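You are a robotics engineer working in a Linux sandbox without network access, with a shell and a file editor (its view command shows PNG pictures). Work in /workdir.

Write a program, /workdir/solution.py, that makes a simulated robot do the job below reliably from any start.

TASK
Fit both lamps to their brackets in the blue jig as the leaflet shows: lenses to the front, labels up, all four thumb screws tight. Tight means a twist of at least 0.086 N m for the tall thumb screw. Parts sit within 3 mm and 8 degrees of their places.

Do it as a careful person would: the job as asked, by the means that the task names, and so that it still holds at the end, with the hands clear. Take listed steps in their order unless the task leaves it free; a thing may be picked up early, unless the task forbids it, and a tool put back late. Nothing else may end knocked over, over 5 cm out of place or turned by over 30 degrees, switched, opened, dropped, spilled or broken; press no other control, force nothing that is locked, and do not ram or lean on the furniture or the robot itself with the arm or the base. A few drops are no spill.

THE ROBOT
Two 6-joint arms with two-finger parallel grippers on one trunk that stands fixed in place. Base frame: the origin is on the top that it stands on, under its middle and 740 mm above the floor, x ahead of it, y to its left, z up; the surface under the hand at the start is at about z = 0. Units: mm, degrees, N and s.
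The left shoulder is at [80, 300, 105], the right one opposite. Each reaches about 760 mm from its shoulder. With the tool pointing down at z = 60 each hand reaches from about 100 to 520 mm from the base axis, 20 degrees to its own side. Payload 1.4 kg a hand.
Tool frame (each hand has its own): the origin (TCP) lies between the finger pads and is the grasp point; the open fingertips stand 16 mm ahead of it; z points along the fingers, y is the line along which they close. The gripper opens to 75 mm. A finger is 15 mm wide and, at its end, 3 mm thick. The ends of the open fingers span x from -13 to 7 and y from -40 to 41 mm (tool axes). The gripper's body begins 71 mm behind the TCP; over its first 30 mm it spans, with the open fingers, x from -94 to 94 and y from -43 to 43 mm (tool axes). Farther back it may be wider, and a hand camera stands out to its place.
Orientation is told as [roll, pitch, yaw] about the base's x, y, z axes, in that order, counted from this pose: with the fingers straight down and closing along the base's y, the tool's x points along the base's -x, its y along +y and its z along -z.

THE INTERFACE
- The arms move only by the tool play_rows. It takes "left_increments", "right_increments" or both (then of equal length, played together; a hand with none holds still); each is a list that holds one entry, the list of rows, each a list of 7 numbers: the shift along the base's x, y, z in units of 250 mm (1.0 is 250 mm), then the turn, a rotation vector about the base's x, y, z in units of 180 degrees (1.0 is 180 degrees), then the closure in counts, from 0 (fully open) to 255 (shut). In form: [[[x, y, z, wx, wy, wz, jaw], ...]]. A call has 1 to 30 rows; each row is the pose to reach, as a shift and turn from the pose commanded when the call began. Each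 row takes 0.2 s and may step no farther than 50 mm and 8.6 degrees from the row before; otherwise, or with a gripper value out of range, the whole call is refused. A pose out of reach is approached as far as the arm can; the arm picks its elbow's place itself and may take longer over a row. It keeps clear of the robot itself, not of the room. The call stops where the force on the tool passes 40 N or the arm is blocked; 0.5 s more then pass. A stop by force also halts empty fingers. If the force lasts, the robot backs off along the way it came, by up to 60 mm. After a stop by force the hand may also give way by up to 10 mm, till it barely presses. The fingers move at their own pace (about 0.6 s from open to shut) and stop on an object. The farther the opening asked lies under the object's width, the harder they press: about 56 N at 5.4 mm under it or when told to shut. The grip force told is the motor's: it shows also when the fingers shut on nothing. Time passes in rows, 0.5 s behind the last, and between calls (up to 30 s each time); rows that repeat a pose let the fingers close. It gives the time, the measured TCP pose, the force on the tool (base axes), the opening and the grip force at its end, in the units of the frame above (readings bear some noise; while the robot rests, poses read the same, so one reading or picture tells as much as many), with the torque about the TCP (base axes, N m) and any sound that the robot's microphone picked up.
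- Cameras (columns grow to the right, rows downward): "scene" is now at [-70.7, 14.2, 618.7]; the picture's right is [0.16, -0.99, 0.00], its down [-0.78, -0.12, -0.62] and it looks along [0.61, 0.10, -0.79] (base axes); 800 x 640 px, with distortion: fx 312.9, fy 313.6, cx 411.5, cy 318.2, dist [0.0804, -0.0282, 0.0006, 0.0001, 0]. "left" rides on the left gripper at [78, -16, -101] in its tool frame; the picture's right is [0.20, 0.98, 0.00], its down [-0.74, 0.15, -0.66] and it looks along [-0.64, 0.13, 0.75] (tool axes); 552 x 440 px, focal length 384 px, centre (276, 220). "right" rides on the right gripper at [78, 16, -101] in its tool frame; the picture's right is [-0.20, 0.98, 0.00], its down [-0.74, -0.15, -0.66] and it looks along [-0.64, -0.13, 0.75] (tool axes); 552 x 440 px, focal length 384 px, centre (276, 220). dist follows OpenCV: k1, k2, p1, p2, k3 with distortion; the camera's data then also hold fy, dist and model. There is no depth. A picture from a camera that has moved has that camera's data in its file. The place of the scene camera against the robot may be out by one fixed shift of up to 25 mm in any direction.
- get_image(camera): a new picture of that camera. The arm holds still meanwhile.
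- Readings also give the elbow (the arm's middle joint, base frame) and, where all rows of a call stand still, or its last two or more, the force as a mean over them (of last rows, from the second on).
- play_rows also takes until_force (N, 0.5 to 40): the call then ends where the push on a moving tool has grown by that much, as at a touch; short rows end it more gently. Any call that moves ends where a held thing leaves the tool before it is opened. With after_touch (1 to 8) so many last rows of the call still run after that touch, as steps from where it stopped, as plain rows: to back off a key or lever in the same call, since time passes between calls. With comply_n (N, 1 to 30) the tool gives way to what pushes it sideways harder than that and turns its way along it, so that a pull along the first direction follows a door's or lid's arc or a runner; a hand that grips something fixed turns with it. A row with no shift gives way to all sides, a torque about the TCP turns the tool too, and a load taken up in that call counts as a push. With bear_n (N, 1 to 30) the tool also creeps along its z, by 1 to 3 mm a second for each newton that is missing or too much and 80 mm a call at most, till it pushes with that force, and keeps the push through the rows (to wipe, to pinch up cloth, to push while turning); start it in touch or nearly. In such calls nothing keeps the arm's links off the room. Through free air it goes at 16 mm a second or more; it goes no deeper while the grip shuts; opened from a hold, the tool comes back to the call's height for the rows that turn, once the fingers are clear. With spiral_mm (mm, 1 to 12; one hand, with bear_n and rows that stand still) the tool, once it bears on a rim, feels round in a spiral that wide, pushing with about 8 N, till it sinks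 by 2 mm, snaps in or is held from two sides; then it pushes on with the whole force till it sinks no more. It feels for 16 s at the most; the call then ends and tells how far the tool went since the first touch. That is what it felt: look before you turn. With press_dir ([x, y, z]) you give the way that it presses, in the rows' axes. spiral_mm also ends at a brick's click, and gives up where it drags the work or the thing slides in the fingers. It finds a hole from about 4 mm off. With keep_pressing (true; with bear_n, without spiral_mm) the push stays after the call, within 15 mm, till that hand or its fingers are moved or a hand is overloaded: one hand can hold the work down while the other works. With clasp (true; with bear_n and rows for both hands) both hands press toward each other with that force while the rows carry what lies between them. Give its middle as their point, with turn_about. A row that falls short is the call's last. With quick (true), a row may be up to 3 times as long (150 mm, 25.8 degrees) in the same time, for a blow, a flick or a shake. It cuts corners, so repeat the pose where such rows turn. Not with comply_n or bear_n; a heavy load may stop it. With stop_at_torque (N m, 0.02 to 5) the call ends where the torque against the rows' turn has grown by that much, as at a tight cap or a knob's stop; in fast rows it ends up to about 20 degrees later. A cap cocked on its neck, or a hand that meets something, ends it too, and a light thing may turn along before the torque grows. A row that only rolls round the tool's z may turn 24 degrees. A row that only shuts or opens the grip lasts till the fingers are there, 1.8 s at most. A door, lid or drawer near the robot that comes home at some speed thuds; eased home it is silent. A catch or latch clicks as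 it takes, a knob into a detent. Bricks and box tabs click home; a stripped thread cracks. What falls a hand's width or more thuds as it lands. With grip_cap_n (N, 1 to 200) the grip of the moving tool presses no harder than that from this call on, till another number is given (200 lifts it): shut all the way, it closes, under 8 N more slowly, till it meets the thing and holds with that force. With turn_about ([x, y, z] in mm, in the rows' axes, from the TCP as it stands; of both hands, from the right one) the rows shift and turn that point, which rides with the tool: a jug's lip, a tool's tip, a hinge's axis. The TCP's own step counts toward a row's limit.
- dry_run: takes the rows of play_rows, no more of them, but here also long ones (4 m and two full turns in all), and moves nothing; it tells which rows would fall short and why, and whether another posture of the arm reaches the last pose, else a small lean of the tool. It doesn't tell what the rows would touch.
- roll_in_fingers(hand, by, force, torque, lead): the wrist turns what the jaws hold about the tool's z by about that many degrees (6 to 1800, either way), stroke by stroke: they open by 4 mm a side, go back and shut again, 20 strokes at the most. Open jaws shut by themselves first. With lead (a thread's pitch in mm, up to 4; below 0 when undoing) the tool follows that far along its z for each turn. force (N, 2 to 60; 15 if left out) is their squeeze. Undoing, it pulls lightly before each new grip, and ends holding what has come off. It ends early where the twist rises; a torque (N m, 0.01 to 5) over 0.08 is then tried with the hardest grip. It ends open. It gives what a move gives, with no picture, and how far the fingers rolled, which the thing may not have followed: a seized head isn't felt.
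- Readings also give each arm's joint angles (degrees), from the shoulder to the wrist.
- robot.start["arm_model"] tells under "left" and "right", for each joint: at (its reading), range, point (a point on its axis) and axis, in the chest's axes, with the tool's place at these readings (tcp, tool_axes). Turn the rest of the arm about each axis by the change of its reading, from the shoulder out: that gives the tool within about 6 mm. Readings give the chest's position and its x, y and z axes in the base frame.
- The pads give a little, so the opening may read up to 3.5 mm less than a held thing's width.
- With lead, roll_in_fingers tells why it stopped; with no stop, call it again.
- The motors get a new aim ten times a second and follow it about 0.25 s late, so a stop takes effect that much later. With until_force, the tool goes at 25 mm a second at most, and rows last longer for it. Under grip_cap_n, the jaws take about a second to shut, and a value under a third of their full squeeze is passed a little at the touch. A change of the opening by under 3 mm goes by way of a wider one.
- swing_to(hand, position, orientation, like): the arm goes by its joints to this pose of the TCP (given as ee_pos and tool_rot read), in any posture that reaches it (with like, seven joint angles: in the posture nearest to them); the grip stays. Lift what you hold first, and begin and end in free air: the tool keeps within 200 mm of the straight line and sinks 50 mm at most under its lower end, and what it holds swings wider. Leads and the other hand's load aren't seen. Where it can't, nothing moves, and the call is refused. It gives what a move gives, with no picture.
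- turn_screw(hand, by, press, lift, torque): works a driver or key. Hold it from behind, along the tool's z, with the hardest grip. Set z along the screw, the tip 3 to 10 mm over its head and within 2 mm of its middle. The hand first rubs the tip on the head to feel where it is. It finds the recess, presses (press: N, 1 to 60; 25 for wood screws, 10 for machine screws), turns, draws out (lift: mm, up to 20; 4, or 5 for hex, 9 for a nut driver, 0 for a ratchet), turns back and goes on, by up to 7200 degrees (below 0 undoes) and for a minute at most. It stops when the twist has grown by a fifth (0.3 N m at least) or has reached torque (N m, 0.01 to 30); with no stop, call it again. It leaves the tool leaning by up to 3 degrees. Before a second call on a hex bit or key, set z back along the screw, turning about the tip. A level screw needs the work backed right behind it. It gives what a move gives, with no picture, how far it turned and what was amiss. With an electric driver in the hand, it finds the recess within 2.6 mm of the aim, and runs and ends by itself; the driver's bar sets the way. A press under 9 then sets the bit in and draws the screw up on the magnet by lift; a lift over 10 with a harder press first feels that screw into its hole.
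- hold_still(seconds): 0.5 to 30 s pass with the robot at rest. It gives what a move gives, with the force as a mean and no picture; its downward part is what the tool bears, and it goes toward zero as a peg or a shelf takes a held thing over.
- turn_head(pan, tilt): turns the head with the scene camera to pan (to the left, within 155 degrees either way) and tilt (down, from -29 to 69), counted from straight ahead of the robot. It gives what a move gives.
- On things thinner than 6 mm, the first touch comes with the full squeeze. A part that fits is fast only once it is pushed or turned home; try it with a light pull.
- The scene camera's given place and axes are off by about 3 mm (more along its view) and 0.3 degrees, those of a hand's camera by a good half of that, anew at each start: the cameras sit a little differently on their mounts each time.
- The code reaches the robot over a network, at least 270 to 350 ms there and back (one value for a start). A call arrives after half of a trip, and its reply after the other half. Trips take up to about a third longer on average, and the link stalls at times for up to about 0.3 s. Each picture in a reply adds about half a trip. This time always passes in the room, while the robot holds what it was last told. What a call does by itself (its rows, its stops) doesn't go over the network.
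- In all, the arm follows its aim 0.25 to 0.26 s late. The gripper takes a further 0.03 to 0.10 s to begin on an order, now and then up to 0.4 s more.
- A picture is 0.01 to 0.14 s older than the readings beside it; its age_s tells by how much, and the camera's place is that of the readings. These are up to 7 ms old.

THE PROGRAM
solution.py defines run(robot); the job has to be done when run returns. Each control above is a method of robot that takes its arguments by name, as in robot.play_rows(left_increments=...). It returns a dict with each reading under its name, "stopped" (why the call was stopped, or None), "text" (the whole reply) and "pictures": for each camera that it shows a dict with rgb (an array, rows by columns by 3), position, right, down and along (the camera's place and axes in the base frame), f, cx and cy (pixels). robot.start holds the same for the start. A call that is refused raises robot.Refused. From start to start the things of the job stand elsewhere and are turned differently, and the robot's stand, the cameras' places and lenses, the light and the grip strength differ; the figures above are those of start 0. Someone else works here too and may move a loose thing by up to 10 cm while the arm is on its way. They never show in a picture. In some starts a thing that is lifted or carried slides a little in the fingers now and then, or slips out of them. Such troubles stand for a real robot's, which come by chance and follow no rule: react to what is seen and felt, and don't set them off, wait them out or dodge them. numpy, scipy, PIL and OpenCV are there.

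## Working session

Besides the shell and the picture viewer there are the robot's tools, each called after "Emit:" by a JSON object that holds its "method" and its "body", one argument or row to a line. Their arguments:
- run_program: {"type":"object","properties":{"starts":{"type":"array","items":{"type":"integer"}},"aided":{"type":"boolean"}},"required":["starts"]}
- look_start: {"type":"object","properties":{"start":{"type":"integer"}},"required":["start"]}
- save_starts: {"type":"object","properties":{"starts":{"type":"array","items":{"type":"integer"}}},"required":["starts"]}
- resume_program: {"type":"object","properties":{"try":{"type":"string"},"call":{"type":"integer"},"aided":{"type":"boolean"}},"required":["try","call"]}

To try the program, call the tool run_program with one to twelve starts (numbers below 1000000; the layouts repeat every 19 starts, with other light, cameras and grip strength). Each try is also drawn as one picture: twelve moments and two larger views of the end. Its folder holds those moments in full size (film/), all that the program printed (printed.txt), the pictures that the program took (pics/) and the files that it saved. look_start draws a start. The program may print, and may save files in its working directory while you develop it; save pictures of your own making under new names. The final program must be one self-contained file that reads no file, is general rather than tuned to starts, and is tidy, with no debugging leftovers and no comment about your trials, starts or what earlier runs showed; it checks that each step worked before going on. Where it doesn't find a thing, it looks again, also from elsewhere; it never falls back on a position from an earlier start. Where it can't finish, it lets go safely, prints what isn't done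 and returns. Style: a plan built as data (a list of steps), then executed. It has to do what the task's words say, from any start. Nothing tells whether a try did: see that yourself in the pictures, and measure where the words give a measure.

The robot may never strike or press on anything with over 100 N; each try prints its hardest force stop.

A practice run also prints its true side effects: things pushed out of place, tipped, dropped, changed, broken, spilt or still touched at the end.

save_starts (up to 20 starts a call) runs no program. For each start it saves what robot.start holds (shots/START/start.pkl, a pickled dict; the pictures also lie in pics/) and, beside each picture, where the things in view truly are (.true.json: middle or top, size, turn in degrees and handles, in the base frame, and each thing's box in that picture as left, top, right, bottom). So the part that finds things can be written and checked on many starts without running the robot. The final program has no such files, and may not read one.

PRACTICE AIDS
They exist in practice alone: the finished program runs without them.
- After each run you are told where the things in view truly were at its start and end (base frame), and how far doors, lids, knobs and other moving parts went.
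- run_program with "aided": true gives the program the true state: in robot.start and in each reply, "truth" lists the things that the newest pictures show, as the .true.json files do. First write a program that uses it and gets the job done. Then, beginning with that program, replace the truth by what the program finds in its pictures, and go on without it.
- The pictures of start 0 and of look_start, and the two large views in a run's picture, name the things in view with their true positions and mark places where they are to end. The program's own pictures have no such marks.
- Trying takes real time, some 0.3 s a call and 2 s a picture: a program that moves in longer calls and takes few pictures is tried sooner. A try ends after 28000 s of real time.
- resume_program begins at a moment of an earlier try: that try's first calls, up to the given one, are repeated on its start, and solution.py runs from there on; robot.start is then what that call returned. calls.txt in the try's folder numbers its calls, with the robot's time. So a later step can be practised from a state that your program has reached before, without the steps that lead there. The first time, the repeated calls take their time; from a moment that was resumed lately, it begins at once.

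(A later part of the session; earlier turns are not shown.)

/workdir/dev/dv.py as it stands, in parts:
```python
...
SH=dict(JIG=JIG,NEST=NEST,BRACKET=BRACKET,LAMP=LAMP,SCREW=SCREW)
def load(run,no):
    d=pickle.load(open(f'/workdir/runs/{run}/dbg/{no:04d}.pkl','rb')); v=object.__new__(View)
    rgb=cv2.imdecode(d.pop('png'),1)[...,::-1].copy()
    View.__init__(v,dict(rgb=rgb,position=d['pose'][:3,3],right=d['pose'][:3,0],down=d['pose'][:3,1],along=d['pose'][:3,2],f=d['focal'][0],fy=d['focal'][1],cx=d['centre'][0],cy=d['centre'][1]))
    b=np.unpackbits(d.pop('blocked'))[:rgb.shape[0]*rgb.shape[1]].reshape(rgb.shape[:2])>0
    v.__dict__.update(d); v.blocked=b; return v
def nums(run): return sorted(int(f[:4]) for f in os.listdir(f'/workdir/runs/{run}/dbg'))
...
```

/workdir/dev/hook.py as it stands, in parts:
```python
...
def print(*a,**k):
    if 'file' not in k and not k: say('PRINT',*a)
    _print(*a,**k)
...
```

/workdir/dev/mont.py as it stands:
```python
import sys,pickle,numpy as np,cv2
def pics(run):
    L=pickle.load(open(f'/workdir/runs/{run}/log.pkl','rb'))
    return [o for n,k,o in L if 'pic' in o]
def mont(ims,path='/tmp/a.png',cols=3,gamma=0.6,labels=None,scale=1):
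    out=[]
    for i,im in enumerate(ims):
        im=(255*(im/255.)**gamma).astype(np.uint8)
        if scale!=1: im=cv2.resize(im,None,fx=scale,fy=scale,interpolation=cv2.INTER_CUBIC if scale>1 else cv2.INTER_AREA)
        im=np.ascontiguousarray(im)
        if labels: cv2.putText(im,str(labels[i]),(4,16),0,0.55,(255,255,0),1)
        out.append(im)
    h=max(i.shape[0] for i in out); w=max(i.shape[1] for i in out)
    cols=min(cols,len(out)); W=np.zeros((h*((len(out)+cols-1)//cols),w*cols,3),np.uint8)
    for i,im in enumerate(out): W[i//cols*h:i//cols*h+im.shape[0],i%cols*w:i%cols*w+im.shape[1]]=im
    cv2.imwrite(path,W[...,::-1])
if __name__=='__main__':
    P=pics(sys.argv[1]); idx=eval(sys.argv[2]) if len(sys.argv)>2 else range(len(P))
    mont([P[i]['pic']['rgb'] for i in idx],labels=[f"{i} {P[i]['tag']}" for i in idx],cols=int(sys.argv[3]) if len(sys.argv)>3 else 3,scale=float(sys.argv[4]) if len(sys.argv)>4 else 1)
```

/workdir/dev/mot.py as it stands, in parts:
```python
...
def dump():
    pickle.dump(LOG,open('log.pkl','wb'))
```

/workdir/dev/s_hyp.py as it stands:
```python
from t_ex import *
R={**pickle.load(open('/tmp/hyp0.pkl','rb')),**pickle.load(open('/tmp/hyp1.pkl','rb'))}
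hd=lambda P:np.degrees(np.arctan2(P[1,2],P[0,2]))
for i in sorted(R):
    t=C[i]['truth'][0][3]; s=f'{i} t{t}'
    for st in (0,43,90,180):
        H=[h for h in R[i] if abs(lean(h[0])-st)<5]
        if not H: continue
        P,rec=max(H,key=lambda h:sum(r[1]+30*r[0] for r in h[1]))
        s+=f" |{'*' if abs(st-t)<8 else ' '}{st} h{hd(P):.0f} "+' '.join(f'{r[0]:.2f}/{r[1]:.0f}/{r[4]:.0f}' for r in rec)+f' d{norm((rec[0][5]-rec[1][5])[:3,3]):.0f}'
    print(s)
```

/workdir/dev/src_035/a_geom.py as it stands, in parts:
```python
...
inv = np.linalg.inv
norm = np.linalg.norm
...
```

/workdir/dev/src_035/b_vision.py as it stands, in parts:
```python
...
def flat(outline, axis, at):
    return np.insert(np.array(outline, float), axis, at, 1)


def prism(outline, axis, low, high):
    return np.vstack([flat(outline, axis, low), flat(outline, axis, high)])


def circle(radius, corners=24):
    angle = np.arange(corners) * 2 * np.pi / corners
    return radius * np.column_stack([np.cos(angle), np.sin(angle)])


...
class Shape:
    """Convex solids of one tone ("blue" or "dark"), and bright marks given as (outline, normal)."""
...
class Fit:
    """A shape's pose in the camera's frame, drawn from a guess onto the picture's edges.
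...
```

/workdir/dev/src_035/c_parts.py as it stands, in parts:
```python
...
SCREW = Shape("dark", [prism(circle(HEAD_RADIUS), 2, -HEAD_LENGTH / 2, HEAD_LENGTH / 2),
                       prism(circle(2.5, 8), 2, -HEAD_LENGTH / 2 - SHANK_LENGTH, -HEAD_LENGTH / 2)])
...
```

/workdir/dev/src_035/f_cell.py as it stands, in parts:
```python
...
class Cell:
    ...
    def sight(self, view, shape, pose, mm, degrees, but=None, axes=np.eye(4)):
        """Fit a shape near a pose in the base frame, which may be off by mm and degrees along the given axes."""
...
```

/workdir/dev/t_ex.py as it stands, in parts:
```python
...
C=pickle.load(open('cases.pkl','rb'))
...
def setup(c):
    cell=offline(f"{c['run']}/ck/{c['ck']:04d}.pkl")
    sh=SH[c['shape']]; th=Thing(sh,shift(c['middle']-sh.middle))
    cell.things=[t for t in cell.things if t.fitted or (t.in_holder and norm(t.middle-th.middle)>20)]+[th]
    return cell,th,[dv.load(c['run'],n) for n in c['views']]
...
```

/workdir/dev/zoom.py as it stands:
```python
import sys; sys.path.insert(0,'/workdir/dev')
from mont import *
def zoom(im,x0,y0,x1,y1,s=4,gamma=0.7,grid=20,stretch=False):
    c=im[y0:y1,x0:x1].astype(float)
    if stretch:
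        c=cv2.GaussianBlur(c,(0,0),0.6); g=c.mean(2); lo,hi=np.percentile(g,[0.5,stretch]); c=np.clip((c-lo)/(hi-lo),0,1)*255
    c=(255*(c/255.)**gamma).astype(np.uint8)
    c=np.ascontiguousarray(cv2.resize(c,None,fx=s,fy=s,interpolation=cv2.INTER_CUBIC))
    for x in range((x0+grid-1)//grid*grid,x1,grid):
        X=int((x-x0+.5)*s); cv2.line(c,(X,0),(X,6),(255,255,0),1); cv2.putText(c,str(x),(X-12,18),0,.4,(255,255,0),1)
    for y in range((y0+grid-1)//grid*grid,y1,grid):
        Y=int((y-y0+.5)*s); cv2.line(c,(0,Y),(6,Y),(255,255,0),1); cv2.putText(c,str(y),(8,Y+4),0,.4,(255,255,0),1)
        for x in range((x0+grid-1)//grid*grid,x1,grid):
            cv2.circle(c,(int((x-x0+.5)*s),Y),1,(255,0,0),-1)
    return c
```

View /tmp/a.png

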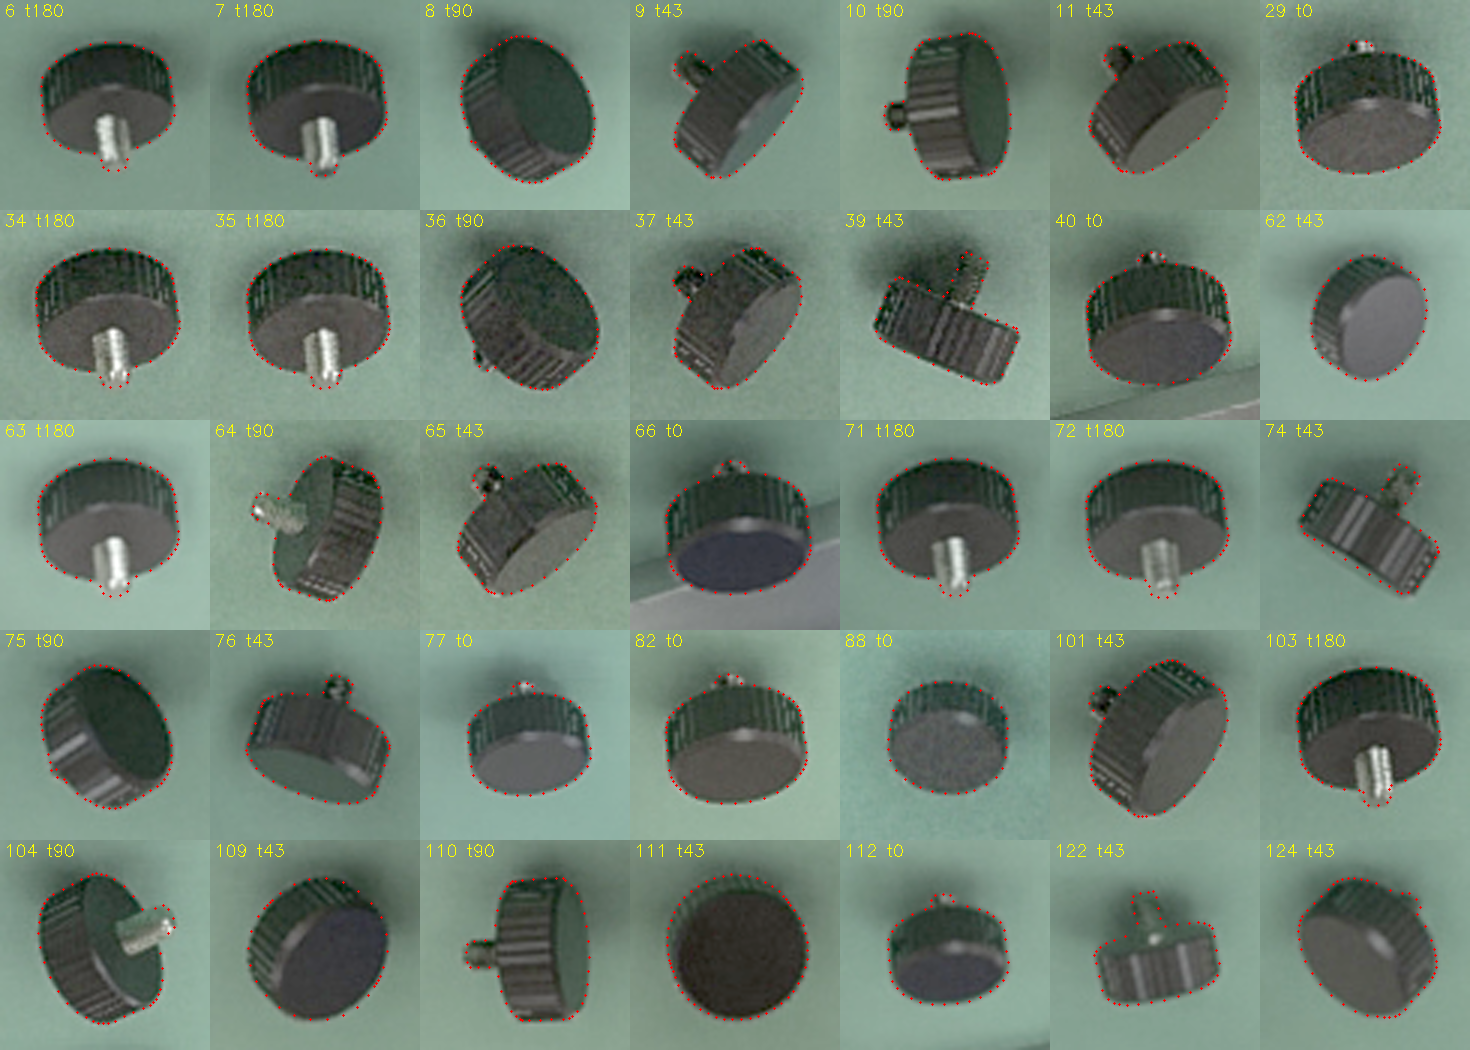

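```bash
cd /workdir/dev; grep -h -m1 -A8 '"name": ".*screw' ../shots/*/pics/*scene.true.json | head -20; cat > t_hyp2.py <<'E'
from t_ex import *
R={**pickle.load(open('/tmp/hyp0.pkl','rb')),**pickle.load(open('/tmp/hyp1.pkl','rb'))}
r=10.2
head=np.vstack([flat(circle(r-.8),2,-4.5),flat(circle(r),2,-3.7),flat(circle(r),2,3.2),flat(circle(r-1.3),2,4.5)])
S2=Shape('dark',[head,prism(circle(2.05,8),2,-11.8,-4.5)])
O={}
for i in sorted(R)[int(sys.argv[1])::2]:
    cell,th,views=setup(C[i]); O[i]=[]
    for P,rec in R[i]:
        new=[]
        for v,x in zip(views,rec):
            f=cell.sight(v,S2,x[5],[2,2,3],[.3,.3,4],but=th)
            new.append((x[0],f.merit,f.share,f.support,x[4],f.place))
        O[i].append((P,new))
pickle.dump(O,open(f'/tmp/hyq{sys.argv[1]}.pkl','wb'))
E
time (OMP_NUM_THREADS=1 python t_hyp2.py 0 & OMP_NUM_THREADS=1 python t_hyp2.py 1; wait); sed 's/hyp/hyq/g' s_hyp.py > /tmp/s_hyq.py; cp /tmp/s_hyq.py s_hyq.py; python s_hyq.py
```

```text
{"time_s": 0.0, "things": [{"name": "steel lamp bracket", "centre": [269.0, 204.0, 28.0], "size": [76.0, 29.0, 56.0], "yaw": 89.0, "tilt": 0, "foot_top_z": [0.0, 57.0], "box": [328, 332, 368, 359]}, {"name": "taped spot lamp", "centre": [413.0, 151.0, 33.0], "size": [69.0, 67.0, 54.0], "yaw": -68.0, "tilt": 90, "foot_top_z": [0.0, 67.0], "box": [371, 282, 402, 316]}, {"name": "steel lamp bracket", "centre": [202.0, 192.0, 28.0], "size": [76.0, 29.0, 56.0], "yaw": -62.0, "tilt": 0, "foot_top_z": [0.0, 57.0], "box": [322, 358, 366, 389]}, {"name": "taped spot lamp", "centre": [409.0, 263.0, 33.0], "size": [69.0, 67.0, 54.0], "yaw": -115.0, "tilt": 90, "foot_top_z": [0.0, 67.0], "box": [322, 277, 357, 312]}, {"name": "tall thumb screw", "centre": [250.0, -267.0, 17.0], "size": [21.0, 21.0, 17.0], "yaw": -76.0, "tilt":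 0, "foot_top_z": [8.0, 25.0], "box": [565, 381, 578, 393]}, {"name": "tall thumb screw", "centre": [237.0, -218.0, 17.0], "size": [21.0, 21.0, 17.0], "yaw": -76.0, "tilt": 0, "foot_top_z": [8.0, 25.0], "box": [540, 383, 552, 394]}, {"name": "tall thumb screw", "centre": [225.0, -170.0, 17.0], "size": [21.0, 21.0, 17.0], "yaw": -76.0, "tilt": 0, "foot_top_z": [8.0, 25.0], "box": [516, 385, 528, 396]}, {"name": "tall thumb screw", "centre": [212.0, -121.0, 17.0], "size": [21.0, 21.0, 17.0], "yaw": -76.0, "tilt": 0, "foot_top_z": [8.0, 25.0], "box": [491, 387, 503, 398]}, {"name": "screw holder", "centre": [231.0, -194.0, 8.0], "size": [190.0, 40.0, 16.0], "yaw": -76.0, "tilt": 0, "foot_top_z": [0.0, 16.0], "box": [483, 377, 584, 408]}, {"name": "leaflet", "centre": [611.0, 16.0, 133.0], "size": [420.0, 193.0, 265.0], "yaw": -92.0, "tilt": 0, "foot_top_z": [0.0, 265.0], "box": [366, 144, 557, 294]}]}
--
{"time_s": 0.0, "things": [{"name": "steel lamp bracket", "centre": [174.0, 80.0, 28.0], "size": [76.0, 29.0, 56.0], "yaw": -2.0, "tilt": 0, "foot_top_z": [0.0, 57.0], "box": [352, 320, 375, 374]}, {"name": "taped spot lamp", "centre": [375.0, 135.0, 33.0], "size": [69.0, 67.0, 54.0], "yaw": -95.0, "tilt": 90, "foot_top_z": [0.0, 67.0], "box": [316, 233, 359, 274]}, {"name": "steel lamp bracket", "centre": [206.0, 197.0, 28.0], "size": [76.0, 29.0, 56.0], "yaw": 155.0, "tilt": 0, "foot_top_z": [0.0, 57.0], "box": [273, 305, 318, 359]}, {"name": "taped spot lamp", "centre": [386.0, 246.0, 33.0], "size": [69.0, 67.0, 54.0], "yaw": -120.0, "tilt": 90, "foot_top_z": [0.0, 67.0], "box": [255, 226, 304, 273]}, {"name": "tall thumb screw", "centre": [183.0, -221.0, 17.0], "size": [21.0, 21.0, 17.0], "yaw": -127.0, "tilt": 0, "foot_top_z": [8.0, 25.0], "box": [532, 337, 546, 350]},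 {"name": "tall thumb screw", "centre": [214.0, -181.0, 17.0], "size": [21.0, 21.0, 17.0], "yaw": -127.0, "tilt": 0, "foot_top_z": [8.0, 25.0], "box": [506, 321, 520, 334]}, {"name": "tall thumb screw", "centre": [244.0, -141.0, 17.0], "size": [21.0, 21.0, 17.0], "yaw": -127.0, "tilt": 0, "foot_top_z": [8.0, 25.0], "box": [482, 307, 494, 319]}, {"name": "tall thumb screw", "centre": [274.0, -101.0, 17.0], "size": [21.0, 21.0, 17.0], "yaw": -127.0, "tilt": 0, "foot_top_z": [8.0, 25.0], "box": [459, 293, 471, 305]}, {"name": "screw holder", "centre": [229.0, -161.0, 8.0], "size": [190.0, 40.0, 16.0], "yaw": -127.0, "tilt": 0, "foot_top_z": [0.0, 16.0], "box": [448, 287, 555, 364]}, {"name": "leaflet", "centre": [622.0, 123.0, 133.0], "size": [420.0, 193.0, 265.0], "yaw": -91.0, "tilt": 0, "foot_top_z": [0.0, 265.0], "box": [215, 25, 459, 208]}]}
--
{"time_s": 0.0, "things": [{"name": "steel lamp bracket", "centre": [187.0, 137.0, 28.0], "size": [76.0, 29.0, 56.0], "yaw": 8.0, "tilt": 0, "foot_top_z": [0.0, 57.0], "box": [304, 351, 327, 409]}, {"name": "taped spot lamp", "centre": [387.0, 174.0, 33.0], "size": [69.0, 67.0, 54.0], "yaw": -115.0, "tilt": 90, "foot_top_z": [0.0, 67.0], "box": [277, 262, 325, 306]}, {"name": "steel lamp bracket", "centre": [163.0, 222.0, 28.0], "size": [76.0, 29.0, 56.0], "yaw": -70.0, "tilt": 0, "foot_top_z": [0.0, 57.0], "box": [224, 377, 288, 420]}, {"name": "taped spot lamp", "centre": [350.0, 268.0, 33.0], "size": [69.0, 67.0, 54.0], "yaw": -92.0, "tilt": 90, "foot_top_z": [0.0, 67.0], "box": [221, 281, 273, 321]}, {"name": "tall thumb screw", "centre": [257.0, -251.0, 17.0], "size": [21.0, 21.0, 17.0], "yaw": -110.0, "tilt": 0, "foot_top_z": [8.0, 25.0], "box": [530, 331, 543, 343]}, {"name": "tall thumb screw", "centre": [274.0, -204.0,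 17.0], "size": [21.0, 21.0, 17.0], "yaw": -110.0, "tilt": 0, "foot_top_z": [8.0, 25.0], "box": [502, 324, 515, 336]}, {"name": "tall thumb screw", "centre": [291.0, -157.0, 17.0], "size": [21.0, 21.0, 17.0], "yaw": -110.0, "tilt": 0, "foot_top_z": [8.0, 25.0], "box": [475, 317, 487, 328]}, {"name": "tall thumb screw", "centre": [394.0, -139.0, 9.0], "size": [21.0, 21.0, 17.0], "yaw": -22.0, "tilt": 0, "foot_top_z": [0.0, 17.0], "box": [459, 276, 470, 287]}, {"name": "screw holder", "centre": [282.0, -180.0, 8.0], "size": [190.0, 40.0, 16.0], "yaw": -110.0, "tilt": 0, "foot_top_z": [0.0, 16.0], "box": [441, 306, 549, 355]}, {"name": "leaflet", "centre": [586.0, 119.0, 133.0], "size": [420.0, 193.0, 265.0], "yaw": -81.0, "tilt": 0, "foot_top_z": [0.0, 265.0], "box": [196, 68, 442, 267]}]}
--
{"time_s": 0.0, "things": [{"name": "steel lamp bracket", "centre": [175.0, 233.0, 28.0], "size": [76.0, 29.0, 56.0], "yaw": -64.0, "tilt": 0, "foot_top_z": [0.0, 57.0], "box": [349, 360, 389, 383]}, {"name": "taped spot lamp", "centre": [387.0, 261.0, 33.0], "size": [69.0, 67.0, 54.0], "yaw": -95.0, "tilt": 90, "foot_top_z": [0.0, 67.0], "box": [384, 278, 416, 314]}, {"name": "steel lamp bracket", "centre": [204.0, 377.0, 28.0], "size": [76.0, 29.0, 56.0], "yaw": -66.0, "tilt": 0, "foot_top_z": [0.0, 57.0], "box": [326, 327, 340, 348]}, {"name": "taped spot lamp", "centre": [464.0, 387.0, 33.0], "size": [69.0, 67.0, 54.0], "yaw": -55.0, "tilt": 90, "foot_top_z": [0.0, 67.0], "box": [358, 248, 387, 277]}, {"name": "tall thumb screw", "centre": [204.0, -105.0, 17.0], "size": [21.0, 21.0, 17.0], "yaw": -59.0, "tilt": 0, "foot_top_z": [8.0, 25.0], "box": [532, 422, 545, 435]}, {"name": "tall thumb screw", "centre": [178.0, -62.0, 17.0], "size": [21.0, 21.0, 17.0], "yaw": -59.0, "tilt": 0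, "foot_top_z": [8.0, 25.0], "box": [505, 424, 518, 437]}, {"name": "tall thumb screw", "centre": [153.0, -18.0, 17.0], "size": [21.0, 21.0, 17.0], "yaw": -59.0, "tilt": 0, "foot_top_z": [8.0, 25.0], "box": [478, 427, 491, 440]}, {"name": "tall thumb screw", "centre": [336.0, -32.0, 9.0], "size": [21.0, 21.0, 17.0], "yaw": 169.0, "tilt": 0, "foot_top_z": [0.0, 17.0], "box": [509, 353, 519, 364]}, {"name": "leaflet", "centre": [625.0, 191.0, 133.0], "size": [420.0, 193.0, 265.0], "yaw": -92.0, "tilt": 0, "foot_top_z": [0.0, 265.0], "box": [381, 131, 580, 300]}, {"name": "screw holder", "centre": [166.0, -40.0, 8.0], "size": [190.0, 40.0, 16.0], "yaw": -59.0, "tilt": 0, "foot_top_z": [0.0, 16.0], "box": [445, 416, 553, 454]}]}
--
{"time_s": 0.0, "things": [{"name": "steel lamp bracket", "centre": [236.0, 268.0, 28.0], "size": [76.0, 29.0, 56.0], "yaw": 65.0, "tilt": 0, "foot_top_z": [0.0, 57.0], "box": [443, 292, 469, 334]}, {"name": "taped spot lamp", "centre": [383.0, 273.0, 33.0], "size": [69.0, 67.0, 54.0], "yaw": -64.0, "tilt": 90, "foot_top_z": [0.0, 67.0], "box": [477, 258, 512, 293]}, {"name": "taped spot lamp", "centre": [401.0, 429.0, 33.0], "size": [69.0, 67.0, 54.0], "yaw": -94.0, "tilt": 90, "foot_top_z": [0.0, 67.0], "box": [442, 227, 465, 258]}, {"name": "tall thumb screw", "centre": [166.0, -60.0, 17.0], "size": [21.0, 21.0, 17.0], "yaw": -83.0, "tilt": 0, "foot_top_z": [8.0, 25.0], "box": [570, 443, 585, 458]}, {"name": "tall thumb screw", "centre": [160.0, -10.0, 17.0], "size": [21.0, 21.0, 17.0], "yaw": -83.0, "tilt": 0, "foot_top_z": [8.0, 25.0], "box": [542, 424, 557, 438]}, {"name": "tall thumb screw", "centre": [155.0, 39.0, 17.0], "size": [21.0, 21.0, 17.0], "yaw": -83.0, "tilt": 0, "foot_top_z": [8.0, 25.0], "box": [517, 406, 530, 419]}, {"name": "tall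 thumb screw", "centre": [238.0, 20.0, 9.0], "size": [21.0, 21.0, 17.0], "yaw": 67.0, "tilt": 0, "foot_top_z": [0.0, 17.0], "box": [548, 385, 562, 397]}, {"name": "leaflet", "centre": [608.0, 157.0, 133.0], "size": [420.0, 193.0, 265.0], "yaw": -94.0, "tilt": 0, "foot_top_z": [0.0, 265.0], "box": [494, 109, 794, 332]}, {"name": "screw holder", "centre": [158.0, 14.0, 8.0], "size": [190.0, 40.0, 16.0], "yaw": -83.0, "tilt": 0, "foot_top_z": [0.0, 16.0], "box": [482, 383, 593, 471]}]}
--
{"time_s": 0.0, "things": [{"name": "steel lamp bracket", "centre": [280.0, 270.0, 28.0], "size": [76.0, 29.0, 56.0], "yaw": 129.0, "tilt": 0, "foot_top_z": [0.0, 57.0], "box": [318, 293, 365, 331]}, {"name": "taped spot lamp", "centre": [456.0, 299.0, 33.0], "size": [69.0, 67.0, 54.0], "yaw": -67.0, "tilt": 90, "foot_top_z": [0.0, 67.0], "box": [344, 224, 379, 262]}, {"name": "steel lamp bracket", "centre": [292.0, 445.0, 28.0], "size": [76.0, 29.0, 56.0], "yaw": -92.0, "tilt": 0, "foot_top_z": [0.0, 57.0], "box": [281, 286, 285, 298]}, {"name": "taped spot lamp", "centre": [393.0, 428.0, 33.0], "size": [69.0, 67.0, 54.0], "yaw": -62.0, "tilt": 90, "foot_top_z": [0.0, 67.0], "box": [280, 230, 312, 270]}, {"name": "tall thumb screw", "centre": [204.0, -128.0, 17.0], "size": [21.0, 21.0, 17.0], "yaw": -58.0, "tilt": 0, "foot_top_z": [8.0, 25.0], "box": [548, 404, 563, 420]}, {"name": "tall thumb screw", "centre": [178.0, -86.0, 17.0], "size": [21.0, 21.0, 17.0], "yaw": -58.0, "tilt": 0, "foot_top_z": [8.0, 25.0], "box": [518, 412, 533, 428]}, {"name": "tall thumb screw", "centre": [151.0, -43.0, 17.0], "size": [21.0, 21.0, 17.0], "yaw": -58.0, "tilt": 0, "foot_top_z": [8.0, 25.0], "box": [488, 420, 503, 435]}, {"name": "tall thumb screw", "centre": [124.0, -1.0, 17.0], "size": [21.0, 21.0,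 17.0], "yaw": -58.0, "tilt": 0, "foot_top_z": [8.0, 25.0], "box": [457, 428, 472, 443]}, {"name": "leaflet", "centre": [617.0, 89.0, 133.0], "size": [420.0, 193.0, 265.0], "yaw": -89.0, "tilt": 0, "foot_top_z": [0.0, 265.0], "box": [375, 69, 626, 273]}, {"name": "screw holder", "centre": [164.0, -64.0, 8.0], "size": [190.0, 40.0, 16.0], "yaw": -58.0, "tilt": 0, "foot_top_z": [0.0, 16.0], "box": [447, 398, 574, 457]}]}
--
{"time_s": 0.0, "things": [{"name": "steel lamp bracket", "centre": [230.0, 244.0, 28.0], "size": [76.0, 29.0, 56.0], "yaw": -17.0, "tilt": 0, "foot_top_z": [0.0, 57.0], "box": [274, 332, 316, 383]}, {"name": "taped spot lamp", "centre": [446.0, 256.0, 33.0], "size": [69.0, 67.0, 54.0], "yaw": -104.0, "tilt": 90, "foot_top_z": [0.0, 67.0], "box": [294, 251, 335, 291]}, {"name": "steel lamp bracket", "centre": [346.0, 399.0, 28.0], "size": [76.0, 29.0, 56.0], "yaw": -139.0, "tilt": 0, "foot_top_z": [0.0, 57.0], "box": [220, 280, 255, 325]}, {"name": "taped spot lamp", "centre": [362.0, 287.0, 33.0], "size": [69.0, 67.0, 54.0], "yaw": -95.0, "tilt": 90, "foot_top_z": [0.0, 67.0], "box": [267, 280, 311, 319]}, {"name": "tall thumb screw", "centre": [373.0, -267.0, 17.0], "size": [21.0, 21.0, 17.0], "yaw": -112.0, "tilt": 0, "foot_top_z": [8.0, 25.0], "box": [558, 312, 570, 323]}, {"name": "tall thumb screw", "centre": [392.0, -221.0, 17.0], "size": [21.0, 21.0, 17.0], "yaw": -112.0, "tilt": 0, "foot_top_z": [8.0, 25.0], "box": [534, 303, 545, 313]}, {"name": "tall thumb screw", "centre": [411.0, -174.0, 17.0], "size": [21.0, 21.0, 17.0], "yaw": -112.0, "tilt": 0, "foot_top_z": [8.0, 25.0], "box": [509, 294, 521, 305]}, {"name": "tall thumb screw", "centre": [318.0, -34.0, 9.0], "size": [21.0, 21.0, 17.0], "yaw": -88.0, "tilt": 0, "foot_top_z": [0.0, 17.0],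 "box": [441, 328, 452, 339]}, {"name": "screw holder", "centre": [401.0, -198.0, 8.0], "size": [190.0, 40.0, 16.0], "yaw": -112.0, "tilt": 0, "foot_top_z": [0.0, 16.0], "box": [479, 283, 576, 334]}, {"name": "leaflet", "centre": [604.0, 128.0, 133.0], "size": [420.0, 193.0, 265.0], "yaw": -90.0, "tilt": 0, "foot_top_z": [0.0, 265.0], "box": [275, 106, 489, 269]}, {"name": "scrap tray", "centre": [357.0, -715.0, 18.0], "size": [150.0, 120.0, 35.0], "yaw": -87.0, "tilt": 0, "foot_top_z": [0.0, 35.0], "box": [764, 313, 827, 373]}]}
--
{"time_s": 0.0, "things": [{"name": "steel lamp bracket", "centre": [209.0, 250.0, 28.0], "size": [76.0, 29.0, 56.0], "yaw": 12.0, "tilt": 0, "foot_top_z": [0.0, 57.0], "box": [336, 325, 360, 376]}, {"name": "taped spot lamp", "centre": [411.0, 252.0, 33.0], "size": [69.0, 67.0, 54.0], "yaw": -112.0, "tilt": 90, "foot_top_z": [0.0, 67.0], "box": [362, 255, 399, 297]}, {"name": "steel lamp bracket", "centre": [210.0, 357.0, 28.0], "size": [76.0, 29.0, 56.0], "yaw": -70.0, "tilt": 0, "foot_top_z": [0.0, 57.0], "box": [296, 325, 320, 349]}, {"name": "taped spot lamp", "centre": [383.0, 371.0, 33.0], "size": [69.0, 67.0, 54.0], "yaw": -100.0, "tilt": 90, "foot_top_z": [0.0, 67.0], "box": [306, 253, 345, 293]}, {"name": "tall thumb screw", "centre": [192.0, -130.0, 17.0], "size": [21.0, 21.0, 17.0], "yaw": -69.0, "tilt": 0, "foot_top_z": [8.0, 25.0], "box": [544, 413, 558, 427]}, {"name": "tall thumb screw", "centre": [174.0, -83.0, 17.0], "size": [21.0, 21.0, 17.0], "yaw": -69.0, "tilt": 0, "foot_top_z": [8.0, 25.0], "box": [514, 415, 528, 429]}, {"name": "tall thumb screw", "centre": [156.0, -37.0, 17.0], "size": [21.0, 21.0, 17.0], "yaw": -69.0, "tilt": 0, "foot_top_z": [8.0, 25.0], "box": [484, 416, 498, 430]}, {"name": "tall thumb screw", "centre":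 [292.0, -52.0, 9.0], "size": [21.0, 21.0, 17.0], "yaw": 151.0, "tilt": 0, "foot_top_z": [0.0, 17.0], "box": [505, 354, 517, 366]}, {"name": "leaflet", "centre": [605.0, 124.0, 133.0], "size": [420.0, 193.0, 265.0], "yaw": -95.0, "tilt": 0, "foot_top_z": [0.0, 265.0], "box": [364, 99, 593, 290]}, {"name": "screw holder", "centre": [165.0, -60.0, 8.0], "size": [190.0, 40.0, 16.0], "yaw": -69.0, "tilt": 0, "foot_top_z": [0.0, 16.0], "box": [447, 408, 566, 443]}]}
--
{"time_s": 0.0, "things": [{"name": "steel lamp bracket", "centre": [270.0, 173.0, 28.0], "size": [76.0, 29.0, 56.0], "yaw": -73.0, "tilt": 0, "foot_top_z": [0.0, 57.0], "box": [285, 364, 332, 398]}, {"name": "taped spot lamp", "centre": [372.0, 191.0, 33.0], "size": [69.0, 67.0, 54.0], "yaw": -53.0, "tilt": 90, "foot_top_z": [0.0, 67.0], "box": [288, 320, 329, 360]}, {"name": "steel lamp bracket", "centre": [369.0, 297.0, 28.0], "size": [76.0, 29.0, 56.0], "yaw": 142.0, "tilt": 0, "foot_top_z": [0.0, 57.0], "box": [236, 323, 280, 366]}, {"name": "taped spot lamp", "centre": [463.0, 301.0, 33.0], "size": [69.0, 67.0, 54.0], "yaw": -104.0, "tilt": 90, "foot_top_z": [0.0, 67.0], "box": [242, 294, 284, 328]}, {"name": "tall thumb screw", "centre": [128.0, -132.0, 17.0], "size": [21.0, 21.0, 17.0], "yaw": -90.0, "tilt": 0, "foot_top_z": [8.0, 25.0], "box": [463, 435, 476, 448]}, {"name": "tall thumb screw", "centre": [129.0, -82.0, 17.0], "size": [21.0, 21.0, 17.0], "yaw": -90.0, "tilt": 0, "foot_top_z": [8.0, 25.0], "box": [435, 436, 448, 450]}, {"name": "tall thumb screw", "centre": [129.0, -32.0, 17.0], "size": [21.0, 21.0, 17.0], "yaw": -90.0, "tilt": 0, "foot_top_z": [8.0, 25.0], "box": [408, 438, 420, 451]}, {"name": "tall thumb screw", "centre": [129.0, 18.0, 17.0], "size": [21.0, 21.0, 17.0], "yaw": -90.0,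 "tilt": 0, "foot_top_z": [8.0, 25.0], "box": [380, 440, 392, 453]}, {"name": "leaflet", "centre": [602.0, -35.0, 133.0], "size": [420.0, 193.0, 265.0], "yaw": -91.0, "tilt": 0, "foot_top_z": [0.0, 265.0], "box": [307, 168, 493, 302]}, {"name": "screw holder", "centre": [129.0, -57.0, 8.0], "size": [190.0, 40.0, 16.0], "yaw": -90.0, "tilt": 0, "foot_top_z": [0.0, 16.0], "box": [375, 430, 482, 464]}]}
--
{"time_s": 0.0, "things": [{"name": "steel lamp bracket", "centre": [231.0, 229.0, 28.0], "size": [76.0, 29.0, 56.0], "yaw": -25.0, "tilt": 0, "foot_top_z": [0.0, 57.0], "box": [318, 281, 365, 334]}, {"name": "taped spot lamp", "centre": [418.0, 290.0, 33.0], "size": [69.0, 67.0, 54.0], "yaw": -58.0, "tilt": 90, "foot_top_z": [0.0, 67.0], "box": [324, 196, 367, 242]}, {"name": "steel lamp bracket", "centre": [265.0, 357.0, 28.0], "size": [76.0, 29.0, 56.0], "yaw": -111.0, "tilt": 0, "foot_top_z": [0.0, 57.0], "box": [256, 250, 304, 298]}, {"name": "taped spot lamp", "centre": [406.0, 411.0, 33.0], "size": [69.0, 67.0, 54.0], "yaw": -114.0, "tilt": 90, "foot_top_z": [0.0, 67.0], "box": [256, 185, 304, 235]}, {"name": "tall thumb screw", "centre": [380.0, -130.0, 17.0], "size": [21.0, 21.0, 17.0], "yaw": -56.0, "tilt": 0, "foot_top_z": [8.0, 25.0], "box": [558, 279, 572, 292]}, {"name": "tall thumb screw", "centre": [352.0, -88.0, 17.0], "size": [21.0, 21.0, 17.0], "yaw": -56.0, "tilt": 0, "foot_top_z": [8.0, 25.0], "box": [533, 287, 546, 300]}, {"name": "tall thumb screw", "centre": [324.0, -47.0, 17.0], "size": [21.0, 21.0, 17.0], "yaw": -56.0, "tilt": 0, "foot_top_z": [8.0, 25.0], "box": [505, 294, 519, 307]}, {"name": "tall thumb screw", "centre": [296.0, -6.0, 17.0], "size": [21.0, 21.0, 17.0], "yaw": -56.0, "tilt": 0, "foot_top_z": [8.0, 25.0], "box": [478, 302, 492,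 316]}, {"name": "leaflet", "centre": [608.0, 167.0, 133.0], "size": [420.0, 193.0, 265.0], "yaw": -97.0, "tilt": 0, "foot_top_z": [0.0, 265.0], "box": [321, -8, 584, 236]}, {"name": "screw holder", "centre": [338.0, -68.0, 8.0], "size": [190.0, 40.0, 16.0], "yaw": -56.0, "tilt": 0, "foot_top_z": [0.0, 16.0], "box": [468, 275, 581, 328]}]}
--
6 t180 | 0 h0 0.77/-1/0 0.76/0/0 d10 | 43 h140 0.70/-2/0 0.70/-7/0 d12 | 90 h0 0.73/-6/-4 0.74/-6/-4 d15 |*180 h0 0.75/12/8 0.77/13/8 d3
7 t180 | 0 h0 0.00/-11/0 0.77/-10/0 d3 | 43 h160 0.68/-4/0 0.70/-8/0 d15 | 90 h20 0.71/-3/-4 0.75/-7/-4 d14 |*180 h0 0.72/11/8 0.75/14/8 d5
8 t90 | 0 h0 0.67/4/0 0.69/-5/0 d2 | 43 h-120 0.76/14/0 0.75/-2/0 d5 |*90 h-120 0.78/21/0 0.76/18/0 d1 | 180 h0 0.67/-4/-4 0.69/-3/-4 d8
9 t43 | 0 h0 0.77/-0/0 0.67/-9/0 d17 |*43 h120 0.81/24/0 0.74/17/0 d3 | 90 h-20 0.83/15/-4 0.72/-3/0 d11 | 180 h0 0.80/-4/-4 0.70/-9/-4 d4
10 t90 | 0 h0 0.73/1/0 0.64/-9/0 d3 | 43 h80 0.80/13/0 0.67/-3/0 d4 |*90 h60 0.78/12/0 0.71/14/0 d1 | 180 h0 0.71/-6/-4 0.64/-8/-4 d7
11 t43 | 0 h0 0.78/-1/0 0.73/-5/0 d7 |*43 h120 0.79/23/0 0.78/14/0 d3 | 90 h-40 0.83/12/-4 0.69/-2/0 d6 | 180 h0 0.76/0/-4 0.77/-6/-3 d5
29 t0 |*0 h0 0.79/15/0 0.80/16/0 d4 | 43 h-160 0.78/-3/0 0.79/-1/0 d2 | 90 h-160 0.80/-4/0 0.80/-2/0 d3 | 180 h0 0.76/-1/-2 0.78/4/-1 d2
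34 t180 | 0 h0 0.77/8/0 0.78/7/0 d10 | 43 h-140 0.71/-3/0 0.74/1/0 d9 | 90 h180 0.73/-3/0 0.74/-4/0 d13 |*180 h0 0.75/8/8 0.77/16/8 d5
35 t180 | 0 h0 0.78/7/0 0.00/-15/0 d5 | 43 h-160 0.75/-2/0 0.75/-7/0 d12 | 90 h0 0.74/1/-4 0.74/-8/-4 d15 |*180 h0 0.76/10/8 0.77/18/8 d6
36 t90 | 0 h0 0.72/2/0 0.74/-3/0 d2 | 43 h-140 0.80/11/0 0.73/-1/0 d5 |*90 h-120 0.81/18/0 0.72/13/0 d2 | 180 h0 0.74/-1/-4 0.70/-2/-4 d11
37 t43 | 0 h0 0.76/1/0 0.71/-7/0 d13 |*43 h120 0.80/21/0 0.79/18/0 d5 | 90 h-40 0.83/15/-4 0.73/-6/0 d12 | 180 h0 0.77/-1/-4 0.76/-7/-4 d5
38 t90 | 0 h0 0.70/-9/0 0.68/-6/0 d9 | 43 h160 0.77/-2/0 0.75/5/0 d4 |*90 h80 0.77/17/0 0.75/18/4 d6 | 180 h0 0.74/-4/-1 0.72/-2/-4 d8
39 t43 | 0 h0 0.80/-2/0 0.65/-4/0 d9 |*43 h60 0.67/-3/0 0.65/5/0 d3 | 90 h-120 0.77/-5/0 0.67/-1/0 d10 | 180 h0 0.74/-3/-4 0.67/-3/-4 d7
40 t0 |*0 h0 0.79/8/0 0.75/11/0 d3 | 43 h-140 0.78/-1/0 0.78/-2/0 d6 | 90 h-160 0.77/-1/0 0.78/-4/0 d5 | 180 h0 0.75/-7/-3 0.74/-5/-4 d13
62 t43 | 0 h0 0.77/-1/0 0.70/-3/0 d9 |*43 h180 0.83/14/0 0.74/14/0 d5 | 90 h0 0.80/17/-4 0.73/-3/-0 d7 | 180 h0 0.78/-6/-4 0.73/-4/-4 d5
63 t180 | 0 h0 0.75/-4/0 0.80/3/0 d12 | 43 h-140 0.69/-2/0 0.74/-0/0 d12 | 90 h0 0.72/-2/-4 0.75/-5/-4 d13 |*180 h0 0.74/10/8 0.78/13/8 d3
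64 t90 | 0 h0 0.72/-2/0 0.61/-10/0 d4 | 43 h180 0.69/6/0 0.69/-3/0 d5 |*90 h60 0.70/17/0 0.70/11/0 d2 | 180 h0 0.70/-5/-4 0.65/-4/-3 d11
65 t43 | 0 h0 0.78/-1/0 0.71/-7/0 d8 |*43 h120 0.79/23/0 0.77/13/0 d4 | 90 h-80 0.81/11/-4 0.71/-2/0 d8 | 180 h0 0.78/-2/-4 0.74/-3/-2 d4
66 t0 |*0 h0 0.72/11/0 0.74/10/0 d2 | 43 h-140 0.74/-2/0 0.76/-3/0 d3 | 90 h-160 0.75/-0/0 0.76/-3/0 d6 | 180 h0 0.70/-1/-1 0.71/0/-2 d2
71 t180 | 0 h0 0.78/15/0 0.80/2/0 d8 | 43 h160 0.80/6/0 0.76/-9/0 d12 | 90 h-40 0.79/7/-4 0.47/-7/0 d19 |*180 h0 0.79/10/8 0.78/15/8 d3
72 t180 | 0 h0 0.77/-2/0 0.81/4/0 d11 | 43 h140 0.74/-4/0 0.78/-6/0 d13 | 90 h-20 0.73/-1/-4 0.78/-5/-4 d15 |*180 h0 0.76/12/8 0.78/17/6 d2
73 t90 | 0 h0 0.68/-3/0 0.74/-7/0 d10 | 43 h180 0.74/2/0 0.76/-4/0 d4 |*90 h-100 0.72/14/3 0.81/16/0 d4 | 180 h0 0.72/-4/0 0.77/-6/-4 d10
74 t43 | 0 h0 0.60/-7/0 0.80/9/0 d1 |*43 h-80 0.59/0/0 0.77/16/0 d7 | 90 h100 0.62/-6/0 0.67/3/-4 d4 | 180 h0 0.62/-7/-4 0.73/3/-4 d14
75 t90 | 0 h0 0.72/-4/0 0.67/-10/0 d14 | 43 h180 0.77/1/0 0.72/-5/0 d8 |*90 h80 0.77/16/0 0.73/11/3 d6 | 180 h0 0.77/-3/0 0.69/-3/-4 d5
76 t43 | 0 h0 0.66/-4/0 0.73/-2/0 d1 |*43 h80 0.69/4/0 0.70/10/0 d1 | 90 h140 0.73/-2/0 0.65/-4/0 d6 | 180 h0 0.62/-3/-4 0.71/-5/-4 d14
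77 t0 |*0 h0 0.78/15/0 0.80/11/0 d3 | 43 h-120 0.73/-5/0 0.82/1/0 d3 | 90 h-140 0.75/-2/0 0.79/-2/0 d2 | 180 h0 0.76/-9/-1 0.78/-6/-1 d5
82 t0 |*0 h0 0.75/17/0 0.80/17/0 d2 | 43 h-140 0.76/-1/0 0.80/1/0 d2 | 90 h-160 0.75/-0/0 0.82/-4/0 d4 | 180 h0 0.70/-0/-2 0.78/-4/-2 d4
88 t0 |*0 h0 0.83/21/0 0.78/6/0 d4 | 43 h140 0.80/15/0 0.77/6/0 d7 | 90 h100 0.70/1/0 0.57/-2/0 d7 | 180 h0 0.77/-3/-4 0.71/-2/-4 d11
101 t43 | 0 h0 0.78/3/0 0.76/-10/0 d2 |*43 h100 0.84/18/0 0.78/16/0 d2 | 90 h80 0.83/9/0 0.78/-6/0 d5 | 180 h0 0.77/-5/-4 0.78/-7/-4 d8
103 t180 | 0 h0 0.75/9/0 0.80/9/0 d9 | 43 h-120 0.71/-3/0 0.76/2/0 d8 | 90 h20 0.74/-1/-4 0.76/-6/-4 d8 |*180 h0 0.74/13/8 0.78/16/7 d3
104 t90 | 0 h0 0.69/-1/0 0.63/-5/0 d5 | 43 h-140 0.76/16/0 0.68/-5/0 d2 |*90 h20 0.76/19/8 0.74/15/0 d4 | 180 h0 0.71/-3/-4 0.65/-8/-4 d11
109 t43 | 0 h0 0.75/3/0 0.64/-3/0 d2 |*43 h60 0.71/9/0 0.71/15/0 d2 | 90 h100 0.70/3/0 0.71/4/0 d6 | 180 h0 0.69/-2/-4 0.62/-5/-4 d14
110 t90 | 0 h0 0.80/-0/0 0.57/-12/0 d4 | 43 h120 0.80/0/0 0.64/-4/0 d5 |*90 h60 0.81/16/0 0.68/7/0 d3 | 180 h0 0.76/-4/-4 0.58/-8/-4 d11
111 t43 | 0 h0 0.78/-6/0 0.76/0/0 d4 |*43 h-160 0.83/21/0 0.83/23/0 d2 | 90 h100 0.82/17/0 0.75/-2/0 d2 | 180 h0 0.81/-5/-4 0.77/-2/-4 d8
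112 t0 |*0 h0 0.78/11/0 0.79/13/0 d4 | 43 h-140 0.79/-1/0 0.79/-1/0 d3 | 90 h40 0.79/-4/-4 0.79/-4/-4 d4 | 180 h0 0.74/-7/-2 0.76/-0/-1 d7
122 t43 | 0 h0 0.68/-7/0 0.78/-6/0 d9 |*43 h80 0.76/16/0 0.68/9/0 d4 | 90 h-160 0.70/-5/0 0.77/-2/0 d8 | 180 h0 0.70/-6/-4 0.76/-4/-2 d6
123 t90 | 0 h0 0.70/-0/0 0.71/-4/0 d6 | 43 h-60 0.53/-5/0 0.77/15/0 d13 |*90 h-160 0.73/19/0 0.74/20/0 d5 | 180 h0 0.69/-4/-4 0.73/-2/-4 d3
124 t43 | 0 h0 0.78/-4/0 0.76/-5/0 d9 |*43 h-60 0.70/12/0 0.82/20/0 d2 | 90 h180 0.78/-10/0 0.80/5/0 d6 | 180 h0 0.77/-7/-4 0.79/-3/-4 d3
real	0m35.672s
user	1m10.177s
sys	0m0.122s
```

```bash
cd /workdir/dev; cat > t_sh.py <<'E'
from lib import *
import dv
def mk(r):
    head=np.vstack([flat(circle(r-.8),2,-4.5),flat(circle(r),2,-3.7),flat(circle(r),2,3.2),flat(circle(r-1.3),2,4.5)])
    return Shape('dark',[head,prism(circle(2.05,8),2,-11.8,-4.5)])
S=[SCREW,mk(10.2),mk(10.3)]
rows={}
for run in sorted(glob.glob('/workdir/runs/033_start*')):
    run=run.split('/')[-1]
    for n in dv.nums(run):
        d=pickle.load(open(f'/workdir/runs/{run}/dbg/{n:04d}.pkl','rb'))
        its=[i for i in d['items'] if i['name']=='SCREW' and i['share']>.6]
        if not its: continue
        it=its[-1]; v=dv.load(run,n); oth=[(dv.SH[a],b) for a,b in it['others'] if a in dv.SH]
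        F=[Fit(v,s,it['guess'],it['doubt'],it['reach'],oth) for s in S]
        dist=norm(it['pose'][:3,3]); kind='held' if dist<142 else 'near' if dist<172 else 'far'
        rows.setdefault(kind,[]).append(np.r_[[f.share for f in F],[f.support for f in F],np.concatenate([(inv(F[0].pose)@f.pose)[:3,3] for f in F[1:]])])
for k,r in rows.items(): r=np.array(r); print(k,len(r),'\n',r.mean(0),'\n',r.std(0),'\n',r.min(0))
E
OMP_NUM_THREADS=1 python t_sh.py
```

```text
far 49 
 [ 0.99  0.99  0.99 33.46 31.1  30.78 -0.01 -0.03 -0.27 -0.03 -0.08 -1.8 ] 
 [0.   0.   0.   0.73 1.   1.04 0.07 0.12 0.16 0.17 0.26 0.14] 
 [ 0.98  0.98  0.98 31.62 29.65 29.46 -0.17 -0.19 -0.79 -0.36 -0.37 -2.18]
near 66 
 [ 0.98  0.99  0.99 51.13 48.62 48.54  0.03 -0.02  0.12  0.05 -0.03 -0.94] 
 [ 0.01  0.01  0.01 13.01 11.91 11.88  0.07  0.09  0.1   0.15  0.22  0.19] 
 [ 0.95  0.97  0.96 27.67 27.37 27.51 -0.13 -0.16 -0.04 -0.28 -0.32 -1.16]
held 32 
 [ 0.98  0.99  0.98 29.75 28.76 28.62  0.08 -0.01  0.25  0.18 -0.04 -0.61] 
 [0.01 0.   0.01 0.76 0.65 0.72 0.01 0.03 0.06 0.01 0.09 0.07] 
 [ 0.95  0.97  0.96 28.45 27.53 27.26  0.06 -0.06  0.09  0.15 -0.13 -0.72]
```

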